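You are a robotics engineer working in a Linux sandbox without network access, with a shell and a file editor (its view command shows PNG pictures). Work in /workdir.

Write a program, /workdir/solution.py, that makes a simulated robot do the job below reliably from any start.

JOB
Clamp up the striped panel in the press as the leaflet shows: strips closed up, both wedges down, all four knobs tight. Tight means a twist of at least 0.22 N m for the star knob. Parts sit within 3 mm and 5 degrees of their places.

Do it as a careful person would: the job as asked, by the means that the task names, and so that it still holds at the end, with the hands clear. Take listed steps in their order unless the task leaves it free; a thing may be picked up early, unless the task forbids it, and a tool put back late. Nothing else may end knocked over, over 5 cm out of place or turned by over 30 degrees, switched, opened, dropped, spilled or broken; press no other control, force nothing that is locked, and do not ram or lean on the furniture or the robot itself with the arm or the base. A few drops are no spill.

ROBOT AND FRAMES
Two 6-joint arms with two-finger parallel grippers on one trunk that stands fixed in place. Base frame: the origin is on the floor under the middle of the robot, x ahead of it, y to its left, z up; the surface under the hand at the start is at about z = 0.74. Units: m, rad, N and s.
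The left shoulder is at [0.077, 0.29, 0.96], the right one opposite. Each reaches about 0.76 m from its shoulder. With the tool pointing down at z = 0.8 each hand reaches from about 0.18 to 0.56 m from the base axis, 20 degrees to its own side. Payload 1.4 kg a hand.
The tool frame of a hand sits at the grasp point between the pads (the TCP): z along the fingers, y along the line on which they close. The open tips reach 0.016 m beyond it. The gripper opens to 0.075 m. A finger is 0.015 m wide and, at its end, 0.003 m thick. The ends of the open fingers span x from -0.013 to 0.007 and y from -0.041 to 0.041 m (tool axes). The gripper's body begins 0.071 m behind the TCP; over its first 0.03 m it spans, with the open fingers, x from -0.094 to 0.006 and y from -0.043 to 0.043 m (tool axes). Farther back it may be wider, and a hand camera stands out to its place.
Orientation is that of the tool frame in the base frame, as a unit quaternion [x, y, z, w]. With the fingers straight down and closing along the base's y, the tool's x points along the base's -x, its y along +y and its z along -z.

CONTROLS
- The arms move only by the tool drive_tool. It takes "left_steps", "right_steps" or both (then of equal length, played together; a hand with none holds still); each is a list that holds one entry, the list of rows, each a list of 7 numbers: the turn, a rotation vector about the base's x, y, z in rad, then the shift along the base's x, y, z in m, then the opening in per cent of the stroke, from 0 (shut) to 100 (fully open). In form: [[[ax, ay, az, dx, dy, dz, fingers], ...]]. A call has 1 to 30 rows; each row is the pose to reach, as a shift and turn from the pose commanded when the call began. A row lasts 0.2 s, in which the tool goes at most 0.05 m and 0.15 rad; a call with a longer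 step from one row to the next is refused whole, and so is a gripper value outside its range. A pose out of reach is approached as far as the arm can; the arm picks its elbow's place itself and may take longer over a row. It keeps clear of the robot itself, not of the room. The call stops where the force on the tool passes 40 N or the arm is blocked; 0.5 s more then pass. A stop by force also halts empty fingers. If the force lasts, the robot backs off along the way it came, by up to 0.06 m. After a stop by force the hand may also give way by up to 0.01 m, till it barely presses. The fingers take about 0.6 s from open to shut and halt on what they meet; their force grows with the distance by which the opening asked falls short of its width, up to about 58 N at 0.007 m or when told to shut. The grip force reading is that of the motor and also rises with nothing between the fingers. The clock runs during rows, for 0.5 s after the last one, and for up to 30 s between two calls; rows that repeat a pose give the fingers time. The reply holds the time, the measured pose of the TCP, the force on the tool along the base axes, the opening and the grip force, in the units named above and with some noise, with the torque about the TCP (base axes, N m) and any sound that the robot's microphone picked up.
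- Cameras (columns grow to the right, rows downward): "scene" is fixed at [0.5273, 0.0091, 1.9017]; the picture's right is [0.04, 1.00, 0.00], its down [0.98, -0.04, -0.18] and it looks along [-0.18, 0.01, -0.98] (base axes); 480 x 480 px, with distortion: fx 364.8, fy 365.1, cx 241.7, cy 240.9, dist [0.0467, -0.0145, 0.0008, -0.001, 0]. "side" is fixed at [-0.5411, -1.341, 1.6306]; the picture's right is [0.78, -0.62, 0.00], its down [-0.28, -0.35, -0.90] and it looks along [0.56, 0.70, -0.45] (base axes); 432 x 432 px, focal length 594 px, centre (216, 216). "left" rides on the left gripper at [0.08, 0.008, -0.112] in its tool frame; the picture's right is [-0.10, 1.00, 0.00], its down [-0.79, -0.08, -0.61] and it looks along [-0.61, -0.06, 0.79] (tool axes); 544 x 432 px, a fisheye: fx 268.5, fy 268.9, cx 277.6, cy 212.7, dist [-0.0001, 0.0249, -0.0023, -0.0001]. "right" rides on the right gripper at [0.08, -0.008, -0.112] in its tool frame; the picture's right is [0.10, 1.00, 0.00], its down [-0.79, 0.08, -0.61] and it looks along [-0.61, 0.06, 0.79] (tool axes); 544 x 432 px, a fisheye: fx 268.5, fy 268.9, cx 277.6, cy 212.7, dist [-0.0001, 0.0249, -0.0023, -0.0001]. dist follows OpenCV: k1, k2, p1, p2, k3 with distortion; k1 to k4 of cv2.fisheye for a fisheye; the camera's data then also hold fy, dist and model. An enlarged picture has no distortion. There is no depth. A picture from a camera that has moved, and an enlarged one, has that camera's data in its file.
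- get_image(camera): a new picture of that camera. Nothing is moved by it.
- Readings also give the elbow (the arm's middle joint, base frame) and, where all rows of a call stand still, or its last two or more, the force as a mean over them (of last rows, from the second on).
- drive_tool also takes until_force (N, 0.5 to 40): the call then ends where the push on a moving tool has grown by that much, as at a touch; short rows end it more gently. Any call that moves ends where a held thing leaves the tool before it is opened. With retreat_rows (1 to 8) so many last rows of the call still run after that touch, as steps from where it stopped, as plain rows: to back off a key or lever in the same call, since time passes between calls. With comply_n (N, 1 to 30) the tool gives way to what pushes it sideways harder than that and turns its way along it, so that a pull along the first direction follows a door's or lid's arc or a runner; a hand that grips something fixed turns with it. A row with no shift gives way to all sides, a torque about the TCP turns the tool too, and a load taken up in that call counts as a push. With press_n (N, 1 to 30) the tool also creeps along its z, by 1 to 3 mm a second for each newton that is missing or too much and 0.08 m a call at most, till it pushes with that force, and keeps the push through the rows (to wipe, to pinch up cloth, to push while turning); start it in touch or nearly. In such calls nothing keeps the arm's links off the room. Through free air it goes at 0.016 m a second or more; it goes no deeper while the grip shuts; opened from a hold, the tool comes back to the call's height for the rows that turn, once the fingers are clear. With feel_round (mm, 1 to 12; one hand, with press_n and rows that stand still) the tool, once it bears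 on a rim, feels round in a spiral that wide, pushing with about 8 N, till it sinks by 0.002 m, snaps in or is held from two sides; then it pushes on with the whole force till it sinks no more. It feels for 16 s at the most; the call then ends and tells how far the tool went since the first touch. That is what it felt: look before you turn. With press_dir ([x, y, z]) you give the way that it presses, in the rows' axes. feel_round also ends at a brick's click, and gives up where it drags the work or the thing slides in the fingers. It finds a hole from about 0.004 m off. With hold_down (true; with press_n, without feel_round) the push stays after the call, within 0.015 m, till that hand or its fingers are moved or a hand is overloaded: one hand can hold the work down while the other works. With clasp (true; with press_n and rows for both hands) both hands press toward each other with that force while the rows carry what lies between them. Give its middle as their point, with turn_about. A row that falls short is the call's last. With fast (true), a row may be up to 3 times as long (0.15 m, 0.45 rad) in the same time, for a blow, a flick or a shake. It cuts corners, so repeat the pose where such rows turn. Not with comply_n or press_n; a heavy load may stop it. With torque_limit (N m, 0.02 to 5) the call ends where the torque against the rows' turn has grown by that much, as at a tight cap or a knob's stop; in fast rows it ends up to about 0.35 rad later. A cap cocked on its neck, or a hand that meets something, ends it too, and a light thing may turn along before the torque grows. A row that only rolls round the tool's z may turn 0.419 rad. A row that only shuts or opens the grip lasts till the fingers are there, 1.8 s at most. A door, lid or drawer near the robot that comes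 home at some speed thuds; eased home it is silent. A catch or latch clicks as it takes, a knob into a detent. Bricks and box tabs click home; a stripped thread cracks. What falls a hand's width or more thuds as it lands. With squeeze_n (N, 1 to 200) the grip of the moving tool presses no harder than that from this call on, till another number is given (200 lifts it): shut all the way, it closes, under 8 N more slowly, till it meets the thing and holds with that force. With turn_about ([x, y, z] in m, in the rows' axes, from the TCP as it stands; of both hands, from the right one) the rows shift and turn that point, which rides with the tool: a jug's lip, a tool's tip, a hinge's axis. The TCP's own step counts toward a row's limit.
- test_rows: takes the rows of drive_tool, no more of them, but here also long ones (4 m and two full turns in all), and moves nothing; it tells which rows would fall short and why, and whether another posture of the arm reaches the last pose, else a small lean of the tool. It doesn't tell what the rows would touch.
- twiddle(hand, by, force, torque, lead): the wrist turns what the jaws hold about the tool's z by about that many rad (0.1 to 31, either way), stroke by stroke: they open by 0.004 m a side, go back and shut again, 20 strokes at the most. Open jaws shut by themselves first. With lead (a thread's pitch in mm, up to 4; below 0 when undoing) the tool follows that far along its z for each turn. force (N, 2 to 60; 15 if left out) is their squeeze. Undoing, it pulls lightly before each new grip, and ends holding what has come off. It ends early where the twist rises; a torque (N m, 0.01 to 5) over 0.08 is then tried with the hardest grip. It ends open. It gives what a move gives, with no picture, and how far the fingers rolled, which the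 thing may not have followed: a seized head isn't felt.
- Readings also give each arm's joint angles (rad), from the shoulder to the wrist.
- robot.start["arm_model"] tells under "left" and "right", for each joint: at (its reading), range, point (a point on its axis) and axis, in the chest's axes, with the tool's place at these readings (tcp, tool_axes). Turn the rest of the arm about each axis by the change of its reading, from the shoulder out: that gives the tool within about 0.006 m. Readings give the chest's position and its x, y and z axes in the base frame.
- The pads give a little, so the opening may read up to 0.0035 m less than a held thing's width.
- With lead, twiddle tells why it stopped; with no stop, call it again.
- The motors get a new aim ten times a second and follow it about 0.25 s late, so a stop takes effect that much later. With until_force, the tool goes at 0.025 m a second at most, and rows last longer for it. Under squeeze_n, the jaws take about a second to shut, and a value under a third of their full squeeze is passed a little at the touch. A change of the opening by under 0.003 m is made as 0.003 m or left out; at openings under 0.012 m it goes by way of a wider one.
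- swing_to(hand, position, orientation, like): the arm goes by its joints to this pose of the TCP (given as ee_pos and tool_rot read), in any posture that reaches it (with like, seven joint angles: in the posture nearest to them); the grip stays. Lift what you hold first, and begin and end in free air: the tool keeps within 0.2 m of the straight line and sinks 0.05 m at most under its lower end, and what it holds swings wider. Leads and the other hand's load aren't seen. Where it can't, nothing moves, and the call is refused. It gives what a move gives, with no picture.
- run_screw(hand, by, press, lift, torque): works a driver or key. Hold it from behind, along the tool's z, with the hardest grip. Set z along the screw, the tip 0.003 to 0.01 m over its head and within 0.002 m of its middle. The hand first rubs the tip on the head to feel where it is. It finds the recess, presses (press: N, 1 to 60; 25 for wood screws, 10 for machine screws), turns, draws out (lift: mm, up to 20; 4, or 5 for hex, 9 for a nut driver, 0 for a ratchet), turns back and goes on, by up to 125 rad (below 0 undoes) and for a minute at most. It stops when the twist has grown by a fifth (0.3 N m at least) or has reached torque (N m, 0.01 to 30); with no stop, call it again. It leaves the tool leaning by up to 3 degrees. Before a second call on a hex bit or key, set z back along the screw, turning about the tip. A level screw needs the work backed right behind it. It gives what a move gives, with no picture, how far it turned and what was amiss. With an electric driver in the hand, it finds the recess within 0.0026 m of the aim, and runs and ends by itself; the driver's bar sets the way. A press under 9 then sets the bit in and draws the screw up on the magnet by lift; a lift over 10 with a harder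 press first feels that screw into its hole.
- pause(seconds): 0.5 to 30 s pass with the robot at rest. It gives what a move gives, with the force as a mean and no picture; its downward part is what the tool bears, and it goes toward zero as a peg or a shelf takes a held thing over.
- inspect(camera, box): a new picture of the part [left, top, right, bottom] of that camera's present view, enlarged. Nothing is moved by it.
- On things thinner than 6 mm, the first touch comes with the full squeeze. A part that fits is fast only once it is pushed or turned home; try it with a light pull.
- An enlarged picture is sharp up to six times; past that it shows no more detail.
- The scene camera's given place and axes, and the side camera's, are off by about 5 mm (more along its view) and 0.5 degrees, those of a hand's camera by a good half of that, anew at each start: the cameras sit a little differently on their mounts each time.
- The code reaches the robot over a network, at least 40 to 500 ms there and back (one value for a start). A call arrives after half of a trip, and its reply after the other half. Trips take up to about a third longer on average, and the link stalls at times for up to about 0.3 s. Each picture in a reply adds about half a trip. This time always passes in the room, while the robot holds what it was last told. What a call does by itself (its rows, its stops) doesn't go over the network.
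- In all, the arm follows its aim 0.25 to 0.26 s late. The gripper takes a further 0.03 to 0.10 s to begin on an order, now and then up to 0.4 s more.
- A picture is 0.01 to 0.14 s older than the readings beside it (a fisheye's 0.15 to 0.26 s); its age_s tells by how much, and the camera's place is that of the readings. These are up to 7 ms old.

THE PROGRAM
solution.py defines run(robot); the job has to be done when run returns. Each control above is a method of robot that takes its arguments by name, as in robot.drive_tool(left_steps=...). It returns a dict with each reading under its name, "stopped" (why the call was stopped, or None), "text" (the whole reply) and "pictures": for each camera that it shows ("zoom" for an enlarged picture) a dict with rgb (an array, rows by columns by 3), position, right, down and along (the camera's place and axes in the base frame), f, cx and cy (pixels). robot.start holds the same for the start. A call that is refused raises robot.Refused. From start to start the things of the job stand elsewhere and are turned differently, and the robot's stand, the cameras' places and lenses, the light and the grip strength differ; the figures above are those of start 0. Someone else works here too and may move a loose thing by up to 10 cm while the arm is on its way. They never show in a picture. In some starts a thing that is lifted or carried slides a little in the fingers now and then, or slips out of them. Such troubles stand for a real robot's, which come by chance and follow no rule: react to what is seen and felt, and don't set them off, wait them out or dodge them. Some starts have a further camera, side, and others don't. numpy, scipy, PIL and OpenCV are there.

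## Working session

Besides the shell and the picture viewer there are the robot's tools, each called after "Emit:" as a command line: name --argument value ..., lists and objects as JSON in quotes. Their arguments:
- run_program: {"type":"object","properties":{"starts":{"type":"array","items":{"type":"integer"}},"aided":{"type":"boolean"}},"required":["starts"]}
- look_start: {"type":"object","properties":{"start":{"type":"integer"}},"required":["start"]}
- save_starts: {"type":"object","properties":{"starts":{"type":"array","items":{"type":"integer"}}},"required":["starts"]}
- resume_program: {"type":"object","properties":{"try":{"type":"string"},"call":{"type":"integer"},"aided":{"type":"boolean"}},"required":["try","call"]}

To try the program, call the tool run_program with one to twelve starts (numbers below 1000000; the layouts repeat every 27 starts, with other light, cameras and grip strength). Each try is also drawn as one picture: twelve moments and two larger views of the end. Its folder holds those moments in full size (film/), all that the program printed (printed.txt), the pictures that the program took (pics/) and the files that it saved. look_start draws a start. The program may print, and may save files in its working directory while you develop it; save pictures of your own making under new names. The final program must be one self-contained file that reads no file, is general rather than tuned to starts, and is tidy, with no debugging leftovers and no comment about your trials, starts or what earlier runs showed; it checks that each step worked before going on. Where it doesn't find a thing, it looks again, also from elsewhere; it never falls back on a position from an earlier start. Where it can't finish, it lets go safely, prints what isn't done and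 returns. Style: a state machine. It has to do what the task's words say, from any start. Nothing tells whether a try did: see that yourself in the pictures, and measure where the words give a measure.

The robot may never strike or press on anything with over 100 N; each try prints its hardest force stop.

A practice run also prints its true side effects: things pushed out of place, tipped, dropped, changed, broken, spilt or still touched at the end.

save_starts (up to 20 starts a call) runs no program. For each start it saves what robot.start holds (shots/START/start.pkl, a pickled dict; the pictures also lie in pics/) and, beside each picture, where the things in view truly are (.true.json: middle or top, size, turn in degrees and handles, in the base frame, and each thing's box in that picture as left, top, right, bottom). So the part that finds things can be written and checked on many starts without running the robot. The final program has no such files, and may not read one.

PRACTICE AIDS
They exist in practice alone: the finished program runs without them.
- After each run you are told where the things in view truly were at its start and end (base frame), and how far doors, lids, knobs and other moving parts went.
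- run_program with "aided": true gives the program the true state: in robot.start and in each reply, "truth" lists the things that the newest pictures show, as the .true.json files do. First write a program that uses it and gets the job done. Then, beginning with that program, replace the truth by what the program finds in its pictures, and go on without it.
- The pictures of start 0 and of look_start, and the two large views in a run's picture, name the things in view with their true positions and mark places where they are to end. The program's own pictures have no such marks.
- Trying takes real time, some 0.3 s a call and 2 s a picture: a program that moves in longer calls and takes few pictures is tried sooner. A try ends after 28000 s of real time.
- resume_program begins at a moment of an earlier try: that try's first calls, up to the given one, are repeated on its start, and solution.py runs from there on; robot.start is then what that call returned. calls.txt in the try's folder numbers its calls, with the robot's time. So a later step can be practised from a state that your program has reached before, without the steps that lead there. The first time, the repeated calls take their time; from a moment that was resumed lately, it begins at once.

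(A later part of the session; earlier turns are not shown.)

```bash
cd /workdir; cat src/c_fit.py src/d_hand.py
```

```text
# ---------------------------------------------------------------- matching shapes to pictures

FIXED = np.zeros((6, 0))
RANDOM = np.random.default_rng(1)


def lying(shift, turn):
    """The spread of a thing that may slide and turn on a level surface."""
    return np.diag([shift, shift, 0, 0, 0, turn])[:, [0, 1, 5]]


def loose(shift, turn):
    return np.diag(np.r_[np.broadcast_to(shift, 3), np.broadcast_to(turn, 3)])


class Item:
    """A shape in a match. The spread's columns are its one-sigma twists; a rider moves with the camera.

    A match tells how much of its edges is in view (seen), which share of that meets an edge in the
    picture (agree), and that share for the edges that fix its least certain motion (firm).
    """

    def __init__(self, shape, pose, spread=FIXED, rides=False, measured=True, outline=False):
        self.shape, self.start, self.pose, self.spread = shape, pose, pose, spread
        self.rides, self.measured, self.outline = rides, measured, outline
        self.seen, self.agree, self.firm, self.found = 0, 0.0, 0.0, False

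    @property
    def quality(self):
        return (self.agree + self.firm) / 2 if self.spread.size else self.agree


class Match:
    """Finds the camera's and the items' poses at which the items' edges meet those in the pictures."""

    def __init__(self, views, camera, spread, items):
        self.views, self.start, self.camera, self.spread, self.items = views, camera, camera, spread, items
        ends = np.cumsum([spread.shape[1]] + [item.spread.shape[1] for item in items])
        self.own = slice(0, ends[0])
        for item, a, b in zip(items, ends, ends[1:]):
            item.own = slice(a, b)
        self.z = np.zeros(ends[-1])
        self.cov = np.eye(ends[-1])
        self.score = self.agree = 0.0
        self._place(self.z)
        self._sample()

    def _place(self, z):
        self.z = z
        self.camera = self.start.nudged(self.spread @ z[self.own])
        for item in self.items:
            item.pose = item.start.nudged(item.spread @ z[item.own])
            item.frame = self.start if item.rides else self.camera
            item.local = item.frame.inv @ item.pose

    def _sample(self):
        """Choose the edge points that are in view, each in the sharpest picture that shows it."""
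        self.groups = []
        eyes = [item.local.inv for item in self.items]
        for item, eye in zip(self.items, eyes):
            if not item.measured:
                continue
            P, T = item.shape.edges(eye.p)
            C = item.local(P)
            which = np.full(len(P), -1)
            for k, view in sorted(enumerate(self.views), key=lambda e: e[1].focal[0]):
                which[view.shows(C)] = k
            keep = np.flatnonzero(which >= 0)
            for other, inward in zip(self.items, eyes):
                if len(keep) and not item.outline:
                    keep = keep[~other.shape.hides(inward(C[keep]), inward.p)]
            for k, view in enumerate(self.views):
                mine = keep[which[keep] == k]
                if len(mine):
                    length = np.linalg.norm(view.pixels(item.local(P[mine] + 1e-3 * T[mine])) - view.pixels(C[mine]), axis=1)
                    self.groups.append((item, view, P[mine], T[mine], np.clip(length * 1.5, 0, 1)))

    def _project(self):
        """For each picture: the points' pixels, normals, weights, items and their motion per variable."""
        out = {}
        for item, view, P, T, weight in self.groups:
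            C = item.local(P)
            uv, G = view.pixels(C), view.gradient(C)
            tangent = unit(np.einsum("nij,nj->ni", G, T @ item.local.R.T) + 1e-9)
            G = G @ item.frame.R.T
            J = np.zeros((len(P), 2, len(self.z)))
            lever = P @ item.pose.R.T
            J[..., item.own] = np.concatenate([G, np.cross(lever[:, None], G)], 2) @ item.spread
            if not item.rides:
                lever = lever + item.pose.p - self.camera.p
                J[..., self.own] = -np.concatenate([G, np.cross(lever[:, None], G)], 2) @ self.spread
            owner = np.full(len(P), self.items.index(item))
            out.setdefault(view, []).append((uv, np.c_[-tangent[:, 1], tangent[:, 0]], weight, owner, J))
        return [(view, *(np.concatenate(x) for x in zip(*parts))) for view, parts in out.items()]

    def search(self, tries=3, crowd=1200):
        """Anneal a crowd of guesses on the edge maps, then refine the best distinct ones."""
        total = sum(len(group[2]) for group in self.groups)
        if total < 12:
            return self.refine()
        parts = []
        for view, uv, normal, weight, _, J in self._project():
            pick = RANDOM.random(len(uv)) < weight * 350 / total
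            facing = np.round(np.arctan2(normal[pick, 1], normal[pick, 0]) * 8 / np.pi).astype(int) % 8
            parts.append((view, np.float32(uv[pick]), facing, np.float32(J[pick])))
        motion = np.concatenate([J.reshape(-1, len(self.z)) for *_, J in parts])
        _, size, axes = np.linalg.svd(motion / np.sqrt(max(len(motion), 1) / 2), full_matrices=False)
        axes, size = axes[size > 1.0], size[size > 1.0]
        if not len(size):
            return self.refine()
        parts = [(view, uv, facing, J @ np.float32(axes.T)) for view, uv, facing, J in parts]

        def cost(guesses, blur):
            misses = []
            for view, uv, facing, J in parts:
                at = (uv[..., None] + J @ np.float32(guesses.T) + 0.5).astype(np.int32)
                x, y = np.clip(at[:, 0], 0, view.size[0] - 1), np.clip(at[:, 1], 0, view.size[1] - 1)
                misses.append(np.minimum(view.edge_maps[facing[:, None], y, x] / blur, 1))
            return np.concatenate(misses).mean(0) + 0.004 * (guesses ** 2).sum(1)

        guesses = RANDOM.normal(size=(2 * crowd, len(size))) * 1.2
        guesses[0] = 0
        for blur in np.geomspace(np.clip(size[0] * 0.6, 3, 14), 2.5, 6):
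            best = guesses[np.argsort(cost(guesses, blur))[:crowd // 12]]
            step = np.minimum(blur * 0.45 / size, 0.6)
            guesses = np.r_[best, np.repeat(best, 11, 0) + RANDOM.normal(size=(11 * len(best), len(size))) * step]
        guesses = guesses[np.argsort(cost(guesses, 2.5))]
        results = []
        for _ in range(tries):
            if len(guesses):
                self._place(guesses[0] @ axes)
                self.refine((5, 3, 2))
                results.append((self.score, self.z))
                guesses = guesses[np.linalg.norm((guesses - guesses[0]) * size, axis=1) > 4]
        self._place(max(results, key=lambda r: r[0])[1])
        return self.refine((3, 2, 2))

    def brightness(self, C):
        """The pictures' brightness at points in the camera's frame, or NaN where they are hidden."""
        points, shade = C.reshape(-1, 3), np.full(C.shape[:-1], np.nan).ravel()
        hidden = np.any([item.shape.hides(item.local.inv(points), item.local.inv.p) for item in self.items], 0)
        for view in self.views:
            uv, shown = np.float32(view.pixels(points)), view.shows(points) & ~hidden
            shade[shown] = cv2.remap(np.float32(view.rgb).mean(2), uv[:, :1], uv[:, 1:], cv2.INTER_LINEAR)[shown, 0]
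        return shade.reshape(C.shape[:-1])

    def retry(self, item, starts, spread, margin=0.03):
        """Search for one item alone, from other starts and more widely, and keep what fits better by the margin."""
        others = [Item(other.shape, item.frame @ other.local, measured=False) for other in self.items if other is not item]
        rivals = [Item(item.shape, start, spread) for start in starts]
        for rival in rivals:
            Match(self.views, item.frame, FIXED, [rival] + others).search(3, 720)
        best = max(rivals, key=lambda rival: rival.quality * min(2 * rival.seen / item.seen, 1))
        if best.quality > item.quality + margin and best.agree > item.agree + margin and 2 * best.seen > item.seen:
            item.start, self.z[item.own] = best.pose, 0
            self._place(self.z)
            self.refine()

    def refine(self, reaches=(5, 3, 2, 2)):
        """Robust least squares on the colour steps found across the edges."""
        self._sample()
        for item in self.items:
            item.seen, item.agree, item.firm = 0, 0.0, 0.0
        if not self.groups:
            return self
        for reach in reaches:
            rows = [(np.einsum("ni,nik->nk", normal, J), weight, owner, *view.edge_peaks(uv, normal, reach))
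                    for view, uv, normal, weight, owner, J in self._project()]
            A, weight, owner, offset, strength = (np.concatenate(x) for x in zip(*rows))
            trust = np.minimum(strength / 10, 1) * (strength / np.maximum(strength[:, :1], 1e-6)) ** 0.5
            step = np.zeros(len(self.z))
            for width in np.geomspace(reach / 2, max(reach / 5, 0.5), 4):
                miss = offset - (A @ step)[:, None]
                pull = trust / (1 + (miss / width) ** 2) ** 2
                nearest = pull.argmax(1)[:, None]
                w = np.take_along_axis(pull, nearest, 1)[:, 0] * weight / max(width, 1.2) ** 2
                information = (A.T * w) @ A + np.eye(len(step))
                step = np.linalg.solve(information, A.T @ (w * np.take_along_axis(offset, nearest, 1)[:, 0]) - self.z)
            self._place(self.z + step)
        hit = ((np.abs(offset - (A @ step)[:, None]) < 1.0) & (strength > 3)).any(1) * weight
        for k, item in enumerate(self.items):
            item.seen = weight[owner == k].sum()
            item.agree = hit[owner == k].sum() / max(item.seen, 1)
            mine = A[owner == k, item.own]
            if mine.size:
                whole, met = ((mine.T * w[owner == k]) @ mine + np.eye(mine.shape[1]) for w in (weight, hit))
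                item.firm = np.linalg.eigvals(np.linalg.solve(whole, met)).real.min()
        self.cov = np.linalg.inv(information)
        self.agree = hit.sum() / max(weight.sum(), 1)
        self.score = self.agree - 0.002 * self.z @ self.z
        return self


# ---------------------------------------------------------------- one arm

STROKE = 0.075
MOUNT = {"left": Pose((0.08, 0.008, -0.1117), rot([-0.4961, -0.5473, 1.6017])),
         "right": Pose((0.08, -0.008, -0.1113), rot([-0.5330, -0.4837, 1.4156]))}
PLAY = np.array([3.2, 1.0, 0.2, 0.6, 1.4, 1.0]) * 1e-3
FRICTION = np.array([4.5, 15.5, 9.0, 9.5, 9.7, 7.7]) * 1e-3
STIFFNESS = np.array([80.0, 80.0, 80.0, 10.0, 10.0, 10.0])
STRETCHED = 0.75
FLEX = np.array([0, 0.83, 0.12, 6.9, 7.8, 0]) * 1e-3
# What the readings leave out: joint offsets, the base's and the tip's twist, a passing twist, the wrist's flex.
ERROR_MEAN = np.r_[0, 3, 3, 22, 0, 0, 6, 0, -2, 0, -15, 0, np.zeros(13)] * 1e-3
PASSING = np.r_[[0.5] * 3, [1.7] * 3] * 1e-3
ERROR_SPREAD = np.r_[np.r_[5, 7, 4, 35, 16, 30, 15, 13, 6, 7, 9, 12, 2.5, 2.5, 2.5, 6, 6, 6] * 1e-3, PASSING, 2.5e-3]

FINGER_OUTLINES = np.array([[[3.8, 0.1, 15.2], [-4.4, 0, 15.0], [-6.7, 0, 14.4], [-19.0, 0, 0.2], [-31.0, 0.7, -13.4]],
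                            [[3.8, 0.1, 15.2], [6.5, 1.5, 12.4], [6.4, 2.9, 5.2], [6.7, 6.4, -15.4], [8.8, 11.2, -29.7]]]) * 1e-3
FINGER_SECTIONS = np.array([[-6, 5, 2, 16], [-13, 7, 3, 8], [-33, 7, 6.5, -15], [-80, 10, 26, -68]]) * 1e-3
TRUNK = Shape([box(-0.1, 0.165, -0.436, 0.436, 0.795, 0.857)],
              solids=[post(SHOULDER_X, s * SHOULDER_Y, 0.06, 0.857, 1.0) for s in (-1, 1)], step=0.01)
# The room that the robot itself keeps free round a hand, whatever its opening.
BULK = Shape([box(-0.095, 0.010, -0.062, 0.062, -0.085, -0.042)], step=0.01, solids=[
    np.r_[box(-0.013, 0.007, -0.047, 0.047, 0.015, 0.016), box(-0.06, 0.01, -0.062, 0.062, -0.043, -0.042)],
    box(-0.085, -0.005, -0.045, 0.045, -0.21, -0.085), box(0.06, 0.103, -0.022, 0.022, -0.133, -0.1)])
_HANDS = {}


class Trouble(Exception):
    """A step did not go as planned."""


def hand_shape(width):
    """The gripper and its camera in the tool's frame, with the fingers' outlines as edges."""
    key = round(width, 4)
    if key not in _HANDS:
        solids = [box(-0.094, 0.010, -0.045, 0.045, -0.105, -0.066), box(-0.085, -0.005, -0.04, 0.04, -0.21, -0.105),
                  box(-0.0105, 0.0105, -0.027, 0.027, -0.023, -0.001) @ rot(0.657 * Y) + [0.08, 0, -0.1115]]
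        curves = []
        for s in (-1, 1):
            sections = [[[x, s * (key / 2 + y), z] for x in (x0, x1) for y in (0, thick)] for x0, x1, thick, z in FINGER_SECTIONS]
            solids += [np.array(sections[0] + sections[1] + sections[2]), np.array(sections[2] + sections[3])]
            for outline in (FINGER_OUTLINES + [0, key / 2, 0]) * [1, s, 1]:
                curves += [line_samples(a, b, 0.001) for a, b in zip(outline, outline[1:])]
        _HANDS[key] = shape = Shape(curves=curves, solids=solids)
        shape.skin = np.r_[shape.corners, shape.P[::5]]
    return _HANDS[key]


def gravity_torque(side, q):
    tool, points, axes = chain(side, q)
    centres = np.r_[(points[1:4] + points[2:5]) / 2, tool([[-0.044, 0, -0.09]])]
    carried = np.array([11.8, 9.8, 4.4, 9.8]) * (np.arange(6)[:, None] <= [1, 2, 3, 5])
    lever = carried @ centres - carried.sum(1)[:, None] * points
    return axes[:, 1] * lever[:, 0] - axes[:, 0] * lever[:, 1]


class Hand:
    """Moves one arm by its joints, and learns from its camera where the readings are wrong."""

    def __init__(self, robot, name):
        self.robot, self.name, self.side = robot, name, SIDE[name]
        self.mount, self.lens = MOUNT[name], View(robot.start["pictures"][name])
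        self.rest = Pose((0.08, 0.47 * self.side, 1.0), tool_axes(1.45 * self.side))
        self.errors, self.cov = ERROR_MEAN.copy(), np.diag(ERROR_SPREAD ** 2)
        self.lead = np.array([-FRICTION, FRICTION]) + [0, -0.0007, -0.0023, 0.0009, 0, 0]
        self.q = np.delete(robot.start[name + "_joint angles"], 2)
        self._read(robot.start)
        self.aim, self.looked_at = self.motors.copy(), self.q
        self.opening, self.parked = STROKE, False
        self.held = self.grasp = self.slip = None

    def _read(self, reply):
        q = np.delete(reply[self.name + "_joint angles"], 2)
        told = Pose(reply[self.name + "_ee_pos"], Rotation.from_quat(reply[self.name + "_tool_rot"]).as_matrix())
        weight = np.r_[[5e3] * 3, [1e3] * 3]
        self.motors = q + np.linalg.lstsq(np.r_[jacobian(self.side, q) * weight[:, None], np.eye(6) * 2e3],
                                          np.r_[forward(self.side, q).twist_to(told) * weight, np.zeros(6)], rcond=None)[0]
        self.q = np.clip(self.q, self.motors - PLAY, self.motors + PLAY)
        self.width = reply[self.name + "_grip_width"]
        self.force, self.moment = np.array(reply[self.name + "_ft_force"]), np.array(reply[self.name + "_moment"])

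    # ---- where the tool truly is

    def _model(self, errors):
        base = Pose().nudged(errors[6:12], shoulder(self.side))
        return base, Pose.of(errors[12:18] + errors[18:24]), FLEX + np.eye(6)[3] * errors[24]

    def tool_at(self, q, errors=None):
        errors = self.errors if errors is None else errors
        base, tip, flex = self._model(errors)
        return base @ forward(self.side, q + errors[:6] + flex * gravity_torque(self.side, q)) @ tip

    @property
    def tool(self):
        return self.tool_at(self.q)

    def solve(self, pose, room=0.0):
        """The joint readings that bring the tool to this pose, or None."""
        base, tip, flex = self._model(self.errors)
        q = inverse(self.side, base.inv @ pose @ tip.inv)
        if q is not None:
            q = q - self.errors[:6]
            q = q - flex * gravity_torque(self.side, q)
        return q if joint_room(q) >= room else None

    def trunk_gap(self, q, held=None, grasp=None):
        """How near the hand, and what it holds, come to the robot's own trunk."""
        told = forward(self.side, q)
        bodies = [(BULK, told)] + ([(held.shape, told @ grasp)] if held else [])
        return min(gap_between(TRUNK, shape, pose, 0.02) for shape, pose in bodies)

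    def picture(self, zoom=None):
        if zoom is None:
            return View(self.robot.get_image(camera=self.name)["pictures"][self.name])
        return View(self.robot.inspect(camera=self.name, box=zoom)["pictures"]["zoom"])

    def box_round(self, point, size):
        """The part of the camera's view, so many pixels wide, that shows the point."""
        middle = np.clip(self.lens.pixels((self.tool @ self.mount).inv(point)), size / 2, self.lens.size - size / 2)
        return [int(a) for a in (*(middle - size / 2), *(middle + size / 2))]

    def camera_spread(self):
        """The camera's expected pose and the twists by which the errors may move it."""
        keep = np.exp(-np.linalg.norm(self.q - self.looked_at) / 0.4 - 0.1)
        fade = np.r_[np.ones(18), [keep] * 6, 1]
        self.errors, self.looked_at = self.errors * fade, self.q
        self.cov = self.cov * np.outer(fade, fade) + np.diag(np.r_[np.zeros(18), (1 - keep ** 2) * PASSING ** 2, 0])
        camera = self.tool @ self.mount
        return camera, np.array([camera.twist_to(self.tool_at(self.q, self.errors + 0.01 * e) @ self.mount) / 0.01
                                 for e in np.linalg.cholesky(self.cov).T]).T

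    def learn(self, match):
        root, own = np.linalg.cholesky(self.cov), match.own
        n = len(root)
        self.errors = self.errors + root @ match.z[own][:n]
        self.cov = root @ (match.cov[own, own][:n, :n] + 1e-4 * np.eye(n)) @ root.T

    def find_fingers(self):
        """Measure the camera's place on its mount from the fingers' outlines."""
        fingers = Item(hand_shape(self.width), Pose(), outline=True)
        match = Match([self.picture([180, 130, 376, 286])], MOUNT[self.name], loose(0.0025, 0.004), [fingers]).search(4, 2400)
        if fingers.agree > 0.6:
            self.mount = match.camera
        note("fingers", fingers.agree)  #D

    # ---- moving

    def settle(self):
        """Wait until the arm stands still."""
        for _ in range(5):
            before = forward(self.side, self.motors)
            self._read(self.robot.pause(seconds=0.5))
            if np.linalg.norm(forward(self.side, self.motors).p - before.p) < 0.0006:
                return
            note("  still moving", (forward(self.side, self.motors).p - before.p) * 1e3, self.q[2])  #D

    def park(self):
        if not self.parked:
            self.anchor(self.rest)
            self.parked = True

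    def anchor(self, told):
        """Swing to a pose of the readings, which also makes the commanded pose known again."""
        turn, aim = Rotation.from_matrix(told.R).as_quat(), inverse(self.side, told)
        try:
            self._read(self.robot.swing_to(hand=self.name, position=told.p.tolist(), orientation=turn.tolist(),
                                           like=np.insert(aim, 2, 0).tolist()))
        except self.robot.Refused as refusal:
            self.aim = self.motors.copy()
            raise Trouble(f"the {self.name} arm cannot swing: {refusal}")
        self.aim = aim

    def _drive(self, aims, **options):
        """Command these joint angles, one a row, with more rows wherever a step is too long."""
        poses = [forward(self.side, self.aim)]
        for a, b in zip([self.aim] + aims, aims):
            step = poses[-1].twist_to(forward(self.side, b))
            n = int(max(np.linalg.norm(step[:3]) / 0.043, np.linalg.norm(step[3:]) / 0.13)) + 1
            poses += [forward(self.side, a + (b - a) * (k + 1) / n) for k in range(n)]
        fingers = float(np.clip(100 * self.opening / STROKE, 0, 100))
        self.parked = False
        for first in range(0, len(poses) - 1, 30):
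            rows = [np.roll(poses[first].twist_to(pose), 3).tolist() + [fingers] for pose in poses[first + 1:first + 31]]
            reply = self.robot.drive_tool(**{self.name + "_steps": [rows]}, **options)
            self._read(reply)
            if reply["stopped"]:
                self.aim = self.motors.copy()
                raise Trouble(f"the {self.name} arm stopped: {reply['stopped']}")
            if "out of reach" in reply["text"]:
                self.anchor(poses[first:first + 31][-1])
        self.aim = aims[-1]
        if self.aim[2] < STRETCHED:
            self.settle()

    def _give(self, q, force):
        """How far the joints' aims must lie ahead for the tool to exert this force and moment."""
        force = np.array(force, float)
        if self.held:
            tool, weight = forward(self.side, q), self.held.weight * Z
            force += np.r_[weight, np.cross(tool.R @ self.grasp(self.held.shape.middle), weight)]
        return jacobian(self.side, q).T @ force / STIFFNESS

    def can_push(self, pose, force):
        q = self.solve(pose)
        if q is None:
            return False
        aim = q + self._give(q, force)
        return joint_room(aim) > -0.02 and self.trunk_gap(aim) > 0.005

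    def follow(self, path, force=np.zeros(6), ramp=None, learn=0.25, **options):
        """Run through joint angles, leading each joint by its play and friction, and end exerting the force."""
        last, motors, aims = self.q, self.motors, []
        lead = np.clip(self.aim - motors - self._give(last, np.zeros(6)), *self.lead)
        for k, q in enumerate(path):
            moves = np.abs(q - last) > 4e-4
            ahead = np.where(moves, q + PLAY * np.sign(q - last), motors)
            lead = np.clip(lead + 5 * (ahead - motors), *self.lead)
            last, motors = np.where(moves, q, last), ahead
            aims.append(motors + lead + self._give(q, force * min((k + 1) / (ramp or len(path)), 1)))
        self._drive(aims, **options)
        note("move", self.name, len(path), "dq", (self.q - path[-1]) * 1e3, "dp", (self.tool.p - self.tool_at(path[-1]).p) * 1e3, "F", self.force, self.moment, "w", self.width)  #D
        self.lead -= learn * np.clip(self.motors - motors, -0.01, 0.01) * (self.lead == lead)

    def line(self, start, poses, step, turn=0.08):
        """Joint angles along straight lines through the poses, or None if any is out of reach."""
        path = []
        for a, b in zip([start] + list(poses), poses):
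            twist = a.twist_to(b)
            n = int(max(np.linalg.norm(twist[:3]) / step, np.linalg.norm(twist[3:]) / turn)) + 1
            path += [self.solve(a.nudged(twist * (k + 1) / n), -0.04) for k in range(n)]
        return None if any(q is None for q in path) else path

    def move(self, *poses, step=0.008, **options):
        path = self.line(self.tool, poses, step)
        if path is None:
            raise Trouble(f"the {self.name} arm cannot reach")
        self.follow(path, **options)

    def arrive(self, pose, last):
        """Go on to the pose, allowing for the miss at the last one; near full stretch the arm follows loosely."""
        for _ in range(2):
            miss = self.tool.p - last.p
            last = pose.shifted(-miss * np.clip(np.linalg.norm(miss) / 0.002 - 0.6, 0, 0.8))
            self.move(last if self.solve(last, -0.04) is not None else pose, step=0.004)
            if np.linalg.norm(self.tool.p - pose.p) < 0.0025:
                return

    def set_opening(self, width):
        self.opening = min(width, STROKE)
        self._drive([self.aim])
```

```bash
cd /workdir; cat src/e_survey.py src/e_dev.py
```

```text
# ---------------------------------------------------------------- surveying the bench

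WEIGHT = {"wide ash": 1.0, "narrow ash": 0.65, "wide walnut": 0.8, "narrow walnut": 0.6, "bar": 1.0, "wedge": 0.2, "knob": 0.2}
COUNT = {"wide ash": 2, "narrow ash": 2, "wide walnut": 1, "narrow walnut": 2, "bar": 2, "wedge": 2, "knob": 4}
CELL = 0.002
# Each wood against the mat, in logarithms: its brightness, its red over green and its green over blue.
WOODS = {"ash": (0.84, 0.22, 0.06), "walnut": (0.03, 0.40, 0.04), "bar": (0.53, 0.36, 0.25)}


# The tilts toward +x, each after a spin, at which a toppled part comes to rest.
TOPPLED = {"wedge": [(np.pi / 2, 0), (1.416, np.pi), (np.pi / 2, np.pi / 2), (np.pi / 2, -np.pi / 2), (np.pi, 0)],
           "knob": [(0.98, np.pi / 6), (np.pi / 2, np.pi / 6), (np.pi, np.pi / 6)]}


def grounded(shape, R):
    """The pose with that turn in which the shape lies on z = 0, centred over the origin."""
    return Pose(-(R @ shape.middle) * [1, 1, 0] - (shape.skin @ R[2]).min() * Z, R)


RESTS = {kind: [Pose()] + [grounded(SHAPES[kind], rot(tilt * Y) @ rot(spin * Z)) for tilt, spin in TOPPLED.get(kind, ())] for kind in WEIGHT}


def all_round(place, rests, turns=8):
    """Poses on the level place for each of the rests, turned every way."""
    return [Pose.flat(*place, 2 * np.pi * k / turns) @ rest for rest in rests for k in range(turns)]


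class Thing:
    def __init__(self, kind, pose, shape=None):
        self.kind, self.pose, self.shape, self.weight = kind, pose, shape or SHAPES[kind], WEIGHT.get(kind, 0)
        self.sighted = self.oriented = self.settled = False
        self.stud, self.turned, self.twist, self.drag = None, 0.0, 0.0, []

    @property
    def doubt(self):
        """How far off its pose may be; less once a hand's camera has sighted it."""
        return lying(0.001, 0.0003 / self.shape.radius + 0.003) * (1 if self.sighted else 2.5) if self.weight else FIXED

    @property
    def middle(self):
        return self.pose(self.shape.middle)

    @property
    def rest(self):
        """How the thing lies: its pose in a level frame under it."""
        return min(RESTS[self.kind], key=lambda rest: (self.pose @ rest.inv).tilt)

    @property
    def toppled(self):
        return self.rest.tilt > 0

    @property
    def place(self):
        return (self.pose @ self.rest.inv).p

    def holds(self, points):
        return np.any([depth_in(self.pose.inv(points), solid) > 0 for solid in self.shape.solids], 0)

    def gap(self, shape, pose, beyond):
        """How near another shape at that pose comes to this thing."""
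        return gap_between(self.shape, shape, self.pose.inv @ pose, beyond)


def grid(reach_x, reach_y, step):
    return np.array([[x, y, 0] for x in np.arange(-reach_x, reach_x, step) for y in np.arange(-reach_y, reach_y, step)])


def sweep(view, camera, shape, poses, shifts):
    """The one of the poses, with the one of the shifts, at which the shape's edges best meet those in the picture."""
    best = (-1, None)
    for pose in poses:
        eye = pose.inv(camera.p)
        P, T = shape.edges(eye)
        keep = np.flatnonzero(~shape.hides(P, eye))
        keep = keep[::len(keep) // 150 + 1]
        C = camera.inv(pose(P[keep]))
        tangent = np.einsum("nij,nj->ni", view.gradient(C), T[keep] @ pose.R.T @ camera.R)
        facing = np.round(np.arctan2(tangent[:, 0], -tangent[:, 1]) * 8 / np.pi).astype(int) % 8
        uv = np.round(view.pixels(C + (shifts @ camera.R)[:, None])).astype(int).clip(0, view.size - 1)
        score = np.exp(-view.edge_maps[facing, uv[..., 1], uv[..., 0]] ** 2 / 3).mean(1)
        best = max(best, (score.max(), pose.shifted(shifts[score.argmax()])), key=lambda e: e[0])
    return best[1]


def prism(outline, height):
    """An upright solid on the bench over the outline."""
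    foot = outline * [1, 1, 0] + BENCH * Z
    return Shape(curves=[line_samples(a + height * Z, b + height * Z, 0.01) for a, b in zip(foot, np.roll(foot, 1, 0))],
                 solids=[np.r_[foot, foot + height * Z]])


def blur(image, sigma):
    return cv2.GaussianBlur(np.float32(image), (0, 0), sigma)


class Plan:
    """The scene camera's pictures, redrawn from straight above at one height and sorted by colour against the mat."""

    def __init__(self, views, camera, corner, height):
        self.camera, self.corner, self.level = camera, corner, BENCH + height
        rows, columns = np.mgrid[:750, :1220]
        C = camera.inv(self.place(rows / 2 - 0.25, columns / 2 - 0.25))
        image = np.zeros(C.shape, np.float32)
        for view in views:
            uv, shown = np.float32(view.pixels(C)), view.shows(C, 1)
            image[shown] = cv2.remap(view.rgb, uv[..., 0], uv[..., 1], cv2.INTER_LINEAR)[shown]
        self.fine = np.log(image[..., :2].mean(-1) + 20)
        image = np.log(cv2.resize(image, None, fx=0.5, fy=0.5, interpolation=cv2.INTER_AREA) + 6)
        red = image[..., 0] - image[..., 1]
        mat = np.abs(red - np.percentile(red, 25)) < 0.12
        for _ in range(2):
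            usual = blur(image * mat[..., None], 20) / (blur(mat, 20)[..., None] + 1e-9)
            self.colour = np.where(blur(mat, 20)[..., None] > 1e-4, image - usual, 1)
            red = self.colour[..., 0] - self.colour[..., 1]
            mat &= (np.abs(red) < 0.1) & (np.abs(self.colour[..., 1]) < 0.35)
        bright = self.colour[..., 1]
        foreign = np.maximum(np.clip((red - 0.09) / 0.12, 0, 1), np.clip((bright - 0.35) / 0.15, 0, 1))
        traits = np.stack([bright, red, self.colour[..., 1] - self.colour[..., 2]], -1)
        likeness = np.array([1 / (1 + (((traits - wood) / [0.15, 0.1, 0.06]) ** 2).sum(-1)) ** 3 for wood in WOODS.values()])
        self.tones = dict(zip(WOODS, foreign * likeness / likeness.sum(0)), any=foreign)
        self.tones["wedge"] = foreign - self.tones["walnut"]
        self.tones["knob"] = np.maximum(foreign, np.clip(-bright / 0.3, 0, 1))
        _, labels, stats, _ = cv2.connectedComponentsWithStats(cv2.erode(np.uint8(mat), np.ones((3, 3))))
        large = np.flatnonzero(stats[1:, cv2.CC_STAT_AREA] > 3000) + 1
        outline = cv2.boxPoints(cv2.minAreaRect(np.argwhere(np.isin(labels, large))[:, ::-1].astype(np.int32)))
        self.outline = self.place(*outline.T[::-1])
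        self.mat = cv2.fillConvexPoly(np.zeros(mat.shape, np.uint8), np.int32(np.round(outline)), 1) > 0
        self.known = np.zeros(mat.shape, bool)

    def place(self, row, column):
        return np.stack(np.broadcast_arrays(self.corner[0] + row * CELL, self.corner[1] + column * CELL, self.level), -1)

    def shadow(self, shape, pose, grow=0):
        """The cells that a shape covers, as the camera sees it."""
        mask = np.zeros(self.mat.shape, np.uint8)
        for piece in shape.pieces:
            ray = pose(piece) - self.camera.p
            cells = ((self.camera.p + ray * (self.level - self.camera.p[2]) / ray[:, 2:])[:, :2] - self.corner) / CELL
            cv2.fillConvexPoly(mask, cv2.convexHull(np.int32(np.round(cells[:, ::-1] * 16))), 1, shift=4)
        return cv2.dilate(mask, cv2.getStructuringElement(cv2.MORPH_ELLIPSE, (2 * grow + 1,) * 2)) > 0

    def contrast(self, tone):
        """Positive on that tone, negative off it, and zero off the mat or under what is already known."""
        area = 0.4 * self.mat + 0.6 * cv2.dilate(np.uint8(self.mat), np.ones((19, 19)))
        return np.float32((2 * self.tones[tone] - 1) * area * ~self.known)

    def fills(self, thing):
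        """How well the thing's shadow stands out from the mat, with bare mat all round."""
        inner, outer = (self.shadow(thing.shape, thing.pose, grow) for grow in (0, 3))
        own = self.contrast(thing.kind.split()[-1])
        filled, around = np.maximum(own, self.contrast("any"))[inner], np.minimum(own, self.contrast("any"))[outer & ~inner]
        return (filled.sum() / (len(filled) + 1) - around.sum() / (len(around) + 1)) / 2

    def rods(self, tone, length):
        """Poses at which a rod of that length and tone seems to lie."""
        contrast, n = self.contrast(tone), int(length / CELL) - 2 | 1
        best, yaws = np.full(contrast.shape, -1, np.float32), np.zeros(contrast.shape)
        for yaw in np.arange(0, 180, 2):
            turn = cv2.getRotationMatrix2D((305, 187), -float(yaw), 1) + [[0, 0, 55], [0, 0, 173]]
            turned = cv2.warpAffine(contrast, turn, (720, 720))
            body, ends = cv2.blur(turned, (11, n)), cv2.blur(turned, (9, 5))
            sides = cv2.blur(turned, (3, n))
            score = (body - 0.15 * (np.roll(ends, n // 2 + 8, 0) + np.roll(ends, -n // 2 - 7, 0))
                     - 0.1 * (np.roll(sides, 13, 1) + np.roll(sides, -13, 1)))
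            score = cv2.warpAffine(cv2.blur(score, (5, 5)), turn, contrast.shape[::-1], flags=cv2.WARP_INVERSE_MAP | cv2.INTER_LINEAR)
            yaws[score > best] = np.radians(yaw)
            best = np.maximum(best, score)
        return [Pose.flat(*self.place(*at)[:2], BENCH, yaws[at]) for at in self.peaks(best, 0.4, 10)]

    def lumps(self, tone, radius):
        """Places at which a round lump of that size and tone seems to lie."""
        r = np.hypot(*np.mgrid[-20:21, -20:21]) * CELL
        inside, around = r < radius, (r > radius + 0.011) & (r < radius + 0.02)
        score = cv2.filter2D(self.contrast(tone), -1, inside / inside.sum() - 0.7 * around / around.sum())
        return [np.r_[self.place(*at)[:2], BENCH] for at in self.peaks(score, 0.6, 5)]

    def rings(self):
        """Places of a bright ring with a dark eye, as on a knob."""
        r = np.hypot(*np.mgrid[-13:14, -13:14])
        eye, bright, dark = (cv2.filter2D(self.fine, -1, zone / zone.sum()) for zone in (r < 3.3, (r > 4.4) & (r < 6), (r > 8) & (r < 13)))
        score = np.minimum(bright - eye, bright - dark) * np.kron(self.contrast("any") != 0, np.ones((2, 2)))
        places = [self.place(row / 2 - 0.25, column / 2 - 0.25) for row, column in self.peaks(score, 0.2, 8)]
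        return [Pose.flat(*(place + 0.0035 * (self.camera.p - place))[:2], BENCH) for place in places]

    def strangers(self):
        """The outlines of whatever lies on the mat and is not yet known."""
        free = cv2.erode(np.uint8(self.mat & ~self.known), np.ones((7, 7)), borderValue=1)
        blobs = cv2.morphologyEx(np.uint8(self.tones["any"] > 0.5) * free, cv2.MORPH_OPEN, np.ones((5, 5)))
        return [self.place(*cv2.convexHull(contour)[:, 0].T[::-1])
                for contour in cv2.findContours(blobs, cv2.RETR_EXTERNAL, cv2.CHAIN_APPROX_SIMPLE)[0] if cv2.contourArea(contour) > 40]

    @staticmethod
    def peaks(score, least, most):
        cells = np.argwhere((score > least) & (score >= cv2.dilate(score, np.ones((11, 11)))))
        return sorted(map(tuple, cells), key=lambda at: -score[at])[:most]


class Survey:
    """Finds the things on the bench with the scene camera."""

    def __init__(self, robot):
        self.robot, self.camera, self.views, self.mat = robot, None, [], None

    def photograph(self, press=None):
        """Take the whole picture and enlargements of the bench round the press, which is found first if need be."""
        whole = View(self.robot.get_image(camera="scene")["pictures"]["scene"])
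        self.views, camera = [whole], self.camera or whole.given
        guesses = [Pose.flat(0.5, 0, BENCH, yaw) for yaw in np.radians(np.arange(-15, 16, 3))]
        pose = press.pose if press else sweep(whole, camera, SHAPES["press"], guesses, grid(0.2, 0.25, 0.005))
        for x in (-0.26, 0.05):
            for y in (-0.64, -0.345, -0.05, 0.245):
                uv = whole.pixels(camera.inv(box(x, x + 0.31, y, y + 0.295, 0, 0.02) + pose.p))
                low, high = np.clip(uv.min(0) - 2, 0, whole.size), np.clip(uv.max(0) + 2, 0, whole.size)
                if (high - low).min() > 20:
                    self.views.append(View(self.robot.inspect(camera="scene", box=[int(a) for a in (*low, *high)])["pictures"]["zoom"]))
        return pose

    def find_press(self):
        press = Item(SHAPES["press"], self.photograph(), lying(0.004, 0.02))
        match = Match(self.views, self.views[0].given, 0.012 * np.eye(6)[:, 2:3], [press]).search()
        if press.agree < 0.6:
            raise Trouble("the press is not in view")
        self.camera = match.camera
        return Thing("press", press.pose)

    def fit(self, kind, pose, spread, others):
        """The thing of that kind that fits best near the pose, and the share of its edges that is seen there."""
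        item = Item(SHAPES[kind], pose, spread)
        near = [Item(other.shape, other.pose, measured=False) for other in others if other.gap(item.shape, pose, 0.1) < 0.1]
        Match(self.views, self.camera, FIXED, [item] + near).search(2, 240)
        return Thing(kind, item.pose), item.quality * min(item.seen / 30, 1)

    def find_leaflet(self, press):
        guesses = [Pose.flat(*press.pose((0.24, 0, 0)), yaw) for yaw in np.radians(np.arange(-30, 31, 2))]
        pose = sweep(self.views[0], self.camera, SHAPES["leaflet"], guesses, grid(0.12, 0.28, 0.005))
        item = Item(SHAPES["leaflet"], pose, lying(0.004, 0.02))
        Match(self.views[:1], self.camera, FIXED, [item]).search()
        return [Thing("leaflet", item.pose)] if item.agree > 0.5 else []

    def find_loose(self, press, placed):
        """The leaflet, the parts that are not yet in the press, and whatever else stands on the mat."""
        found = self.find_leaflet(press)
        plan = Plan(self.views, self.camera, press.pose.p[:2] - [0.27, 0.66], 0.018)
        for thing in [press] + placed + found:
            plan.known |= plan.shadow(thing.shape, thing.pose, 2)

        taken = np.zeros(plan.known.shape, bool)

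        def wanted(kind):
            return sum(other.kind == kind for other in found + placed) < COUNT[kind]

        def choose(guesses):
            rated = []
            for kind, pose, spread in guesses:
                thing, agree = self.fit(kind, pose, spread, [press] + found)
                rated.append((agree + plan.fills(thing), thing))
                note("  guess", kind, thing.pose.p[:2] * 1e3, round(np.degrees(thing.pose.yaw)), round(agree, 2), round(plan.fills(thing), 2))  #D
            for quality, thing in sorted(rated, key=lambda e: -e[0]):
                if quality > 1 and wanted(thing.kind) and taken[plan.shadow(thing.shape, thing.pose)].mean() < 0.4:
                    found.append(thing)
                    thing.quality = quality  #D
                    taken[plan.shadow(thing.shape, thing.pose)] = True
                    plan.known |= plan.shadow(thing.shape, thing.pose, 1)

        choose([(kind, pose, lying(0.004, 0.015)) for wood in WOODS for pose in plan.rods(wood, 0.272 if wood == "bar" else 0.24)
                for kind in COUNT if kind.endswith(wood) and wanted(kind)])
        choose([("knob", pose, lying(0.0015, 0.3)) for pose in plan.rings()])
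        choose([("wedge", pose, lying(0.003, 0.2)) for place in plan.lumps("wedge", 0.014)
                for pose in all_round(place + 0.015 * (self.camera.p - place) * [1, 1, 0], [Pose()])])
        choose([(kind, pose, lying(0.003, 0.2)) for kind in TOPPLED if wanted(kind)
                for place in plan.lumps(kind, 0.014) for pose in all_round(place, RESTS[kind])])
        self.plan = plan  #D
        self.mat = faces(np.r_[plan.outline - Z, plan.outline + Z])
        return found + [Thing("stranger", Pose(), prism(outline, 0.12)) for outline in plan.strangers()]
class DEV:  #D
    n = 0  #D
    hook = staticmethod(lambda job, state: None)  #D
    @staticmethod  #D
    def show(m):  #D
        import dev  #D
        DEV.n += 1; note("  pic", DEV.n)  #D
        cv2.imwrite(f"m{DEV.n:03d}.jpg", dev.grid([dev.draw(m, k, 1.5) for k in range(len(m.views))], len(m.views))[..., ::-1], [1, 85])  #D
```

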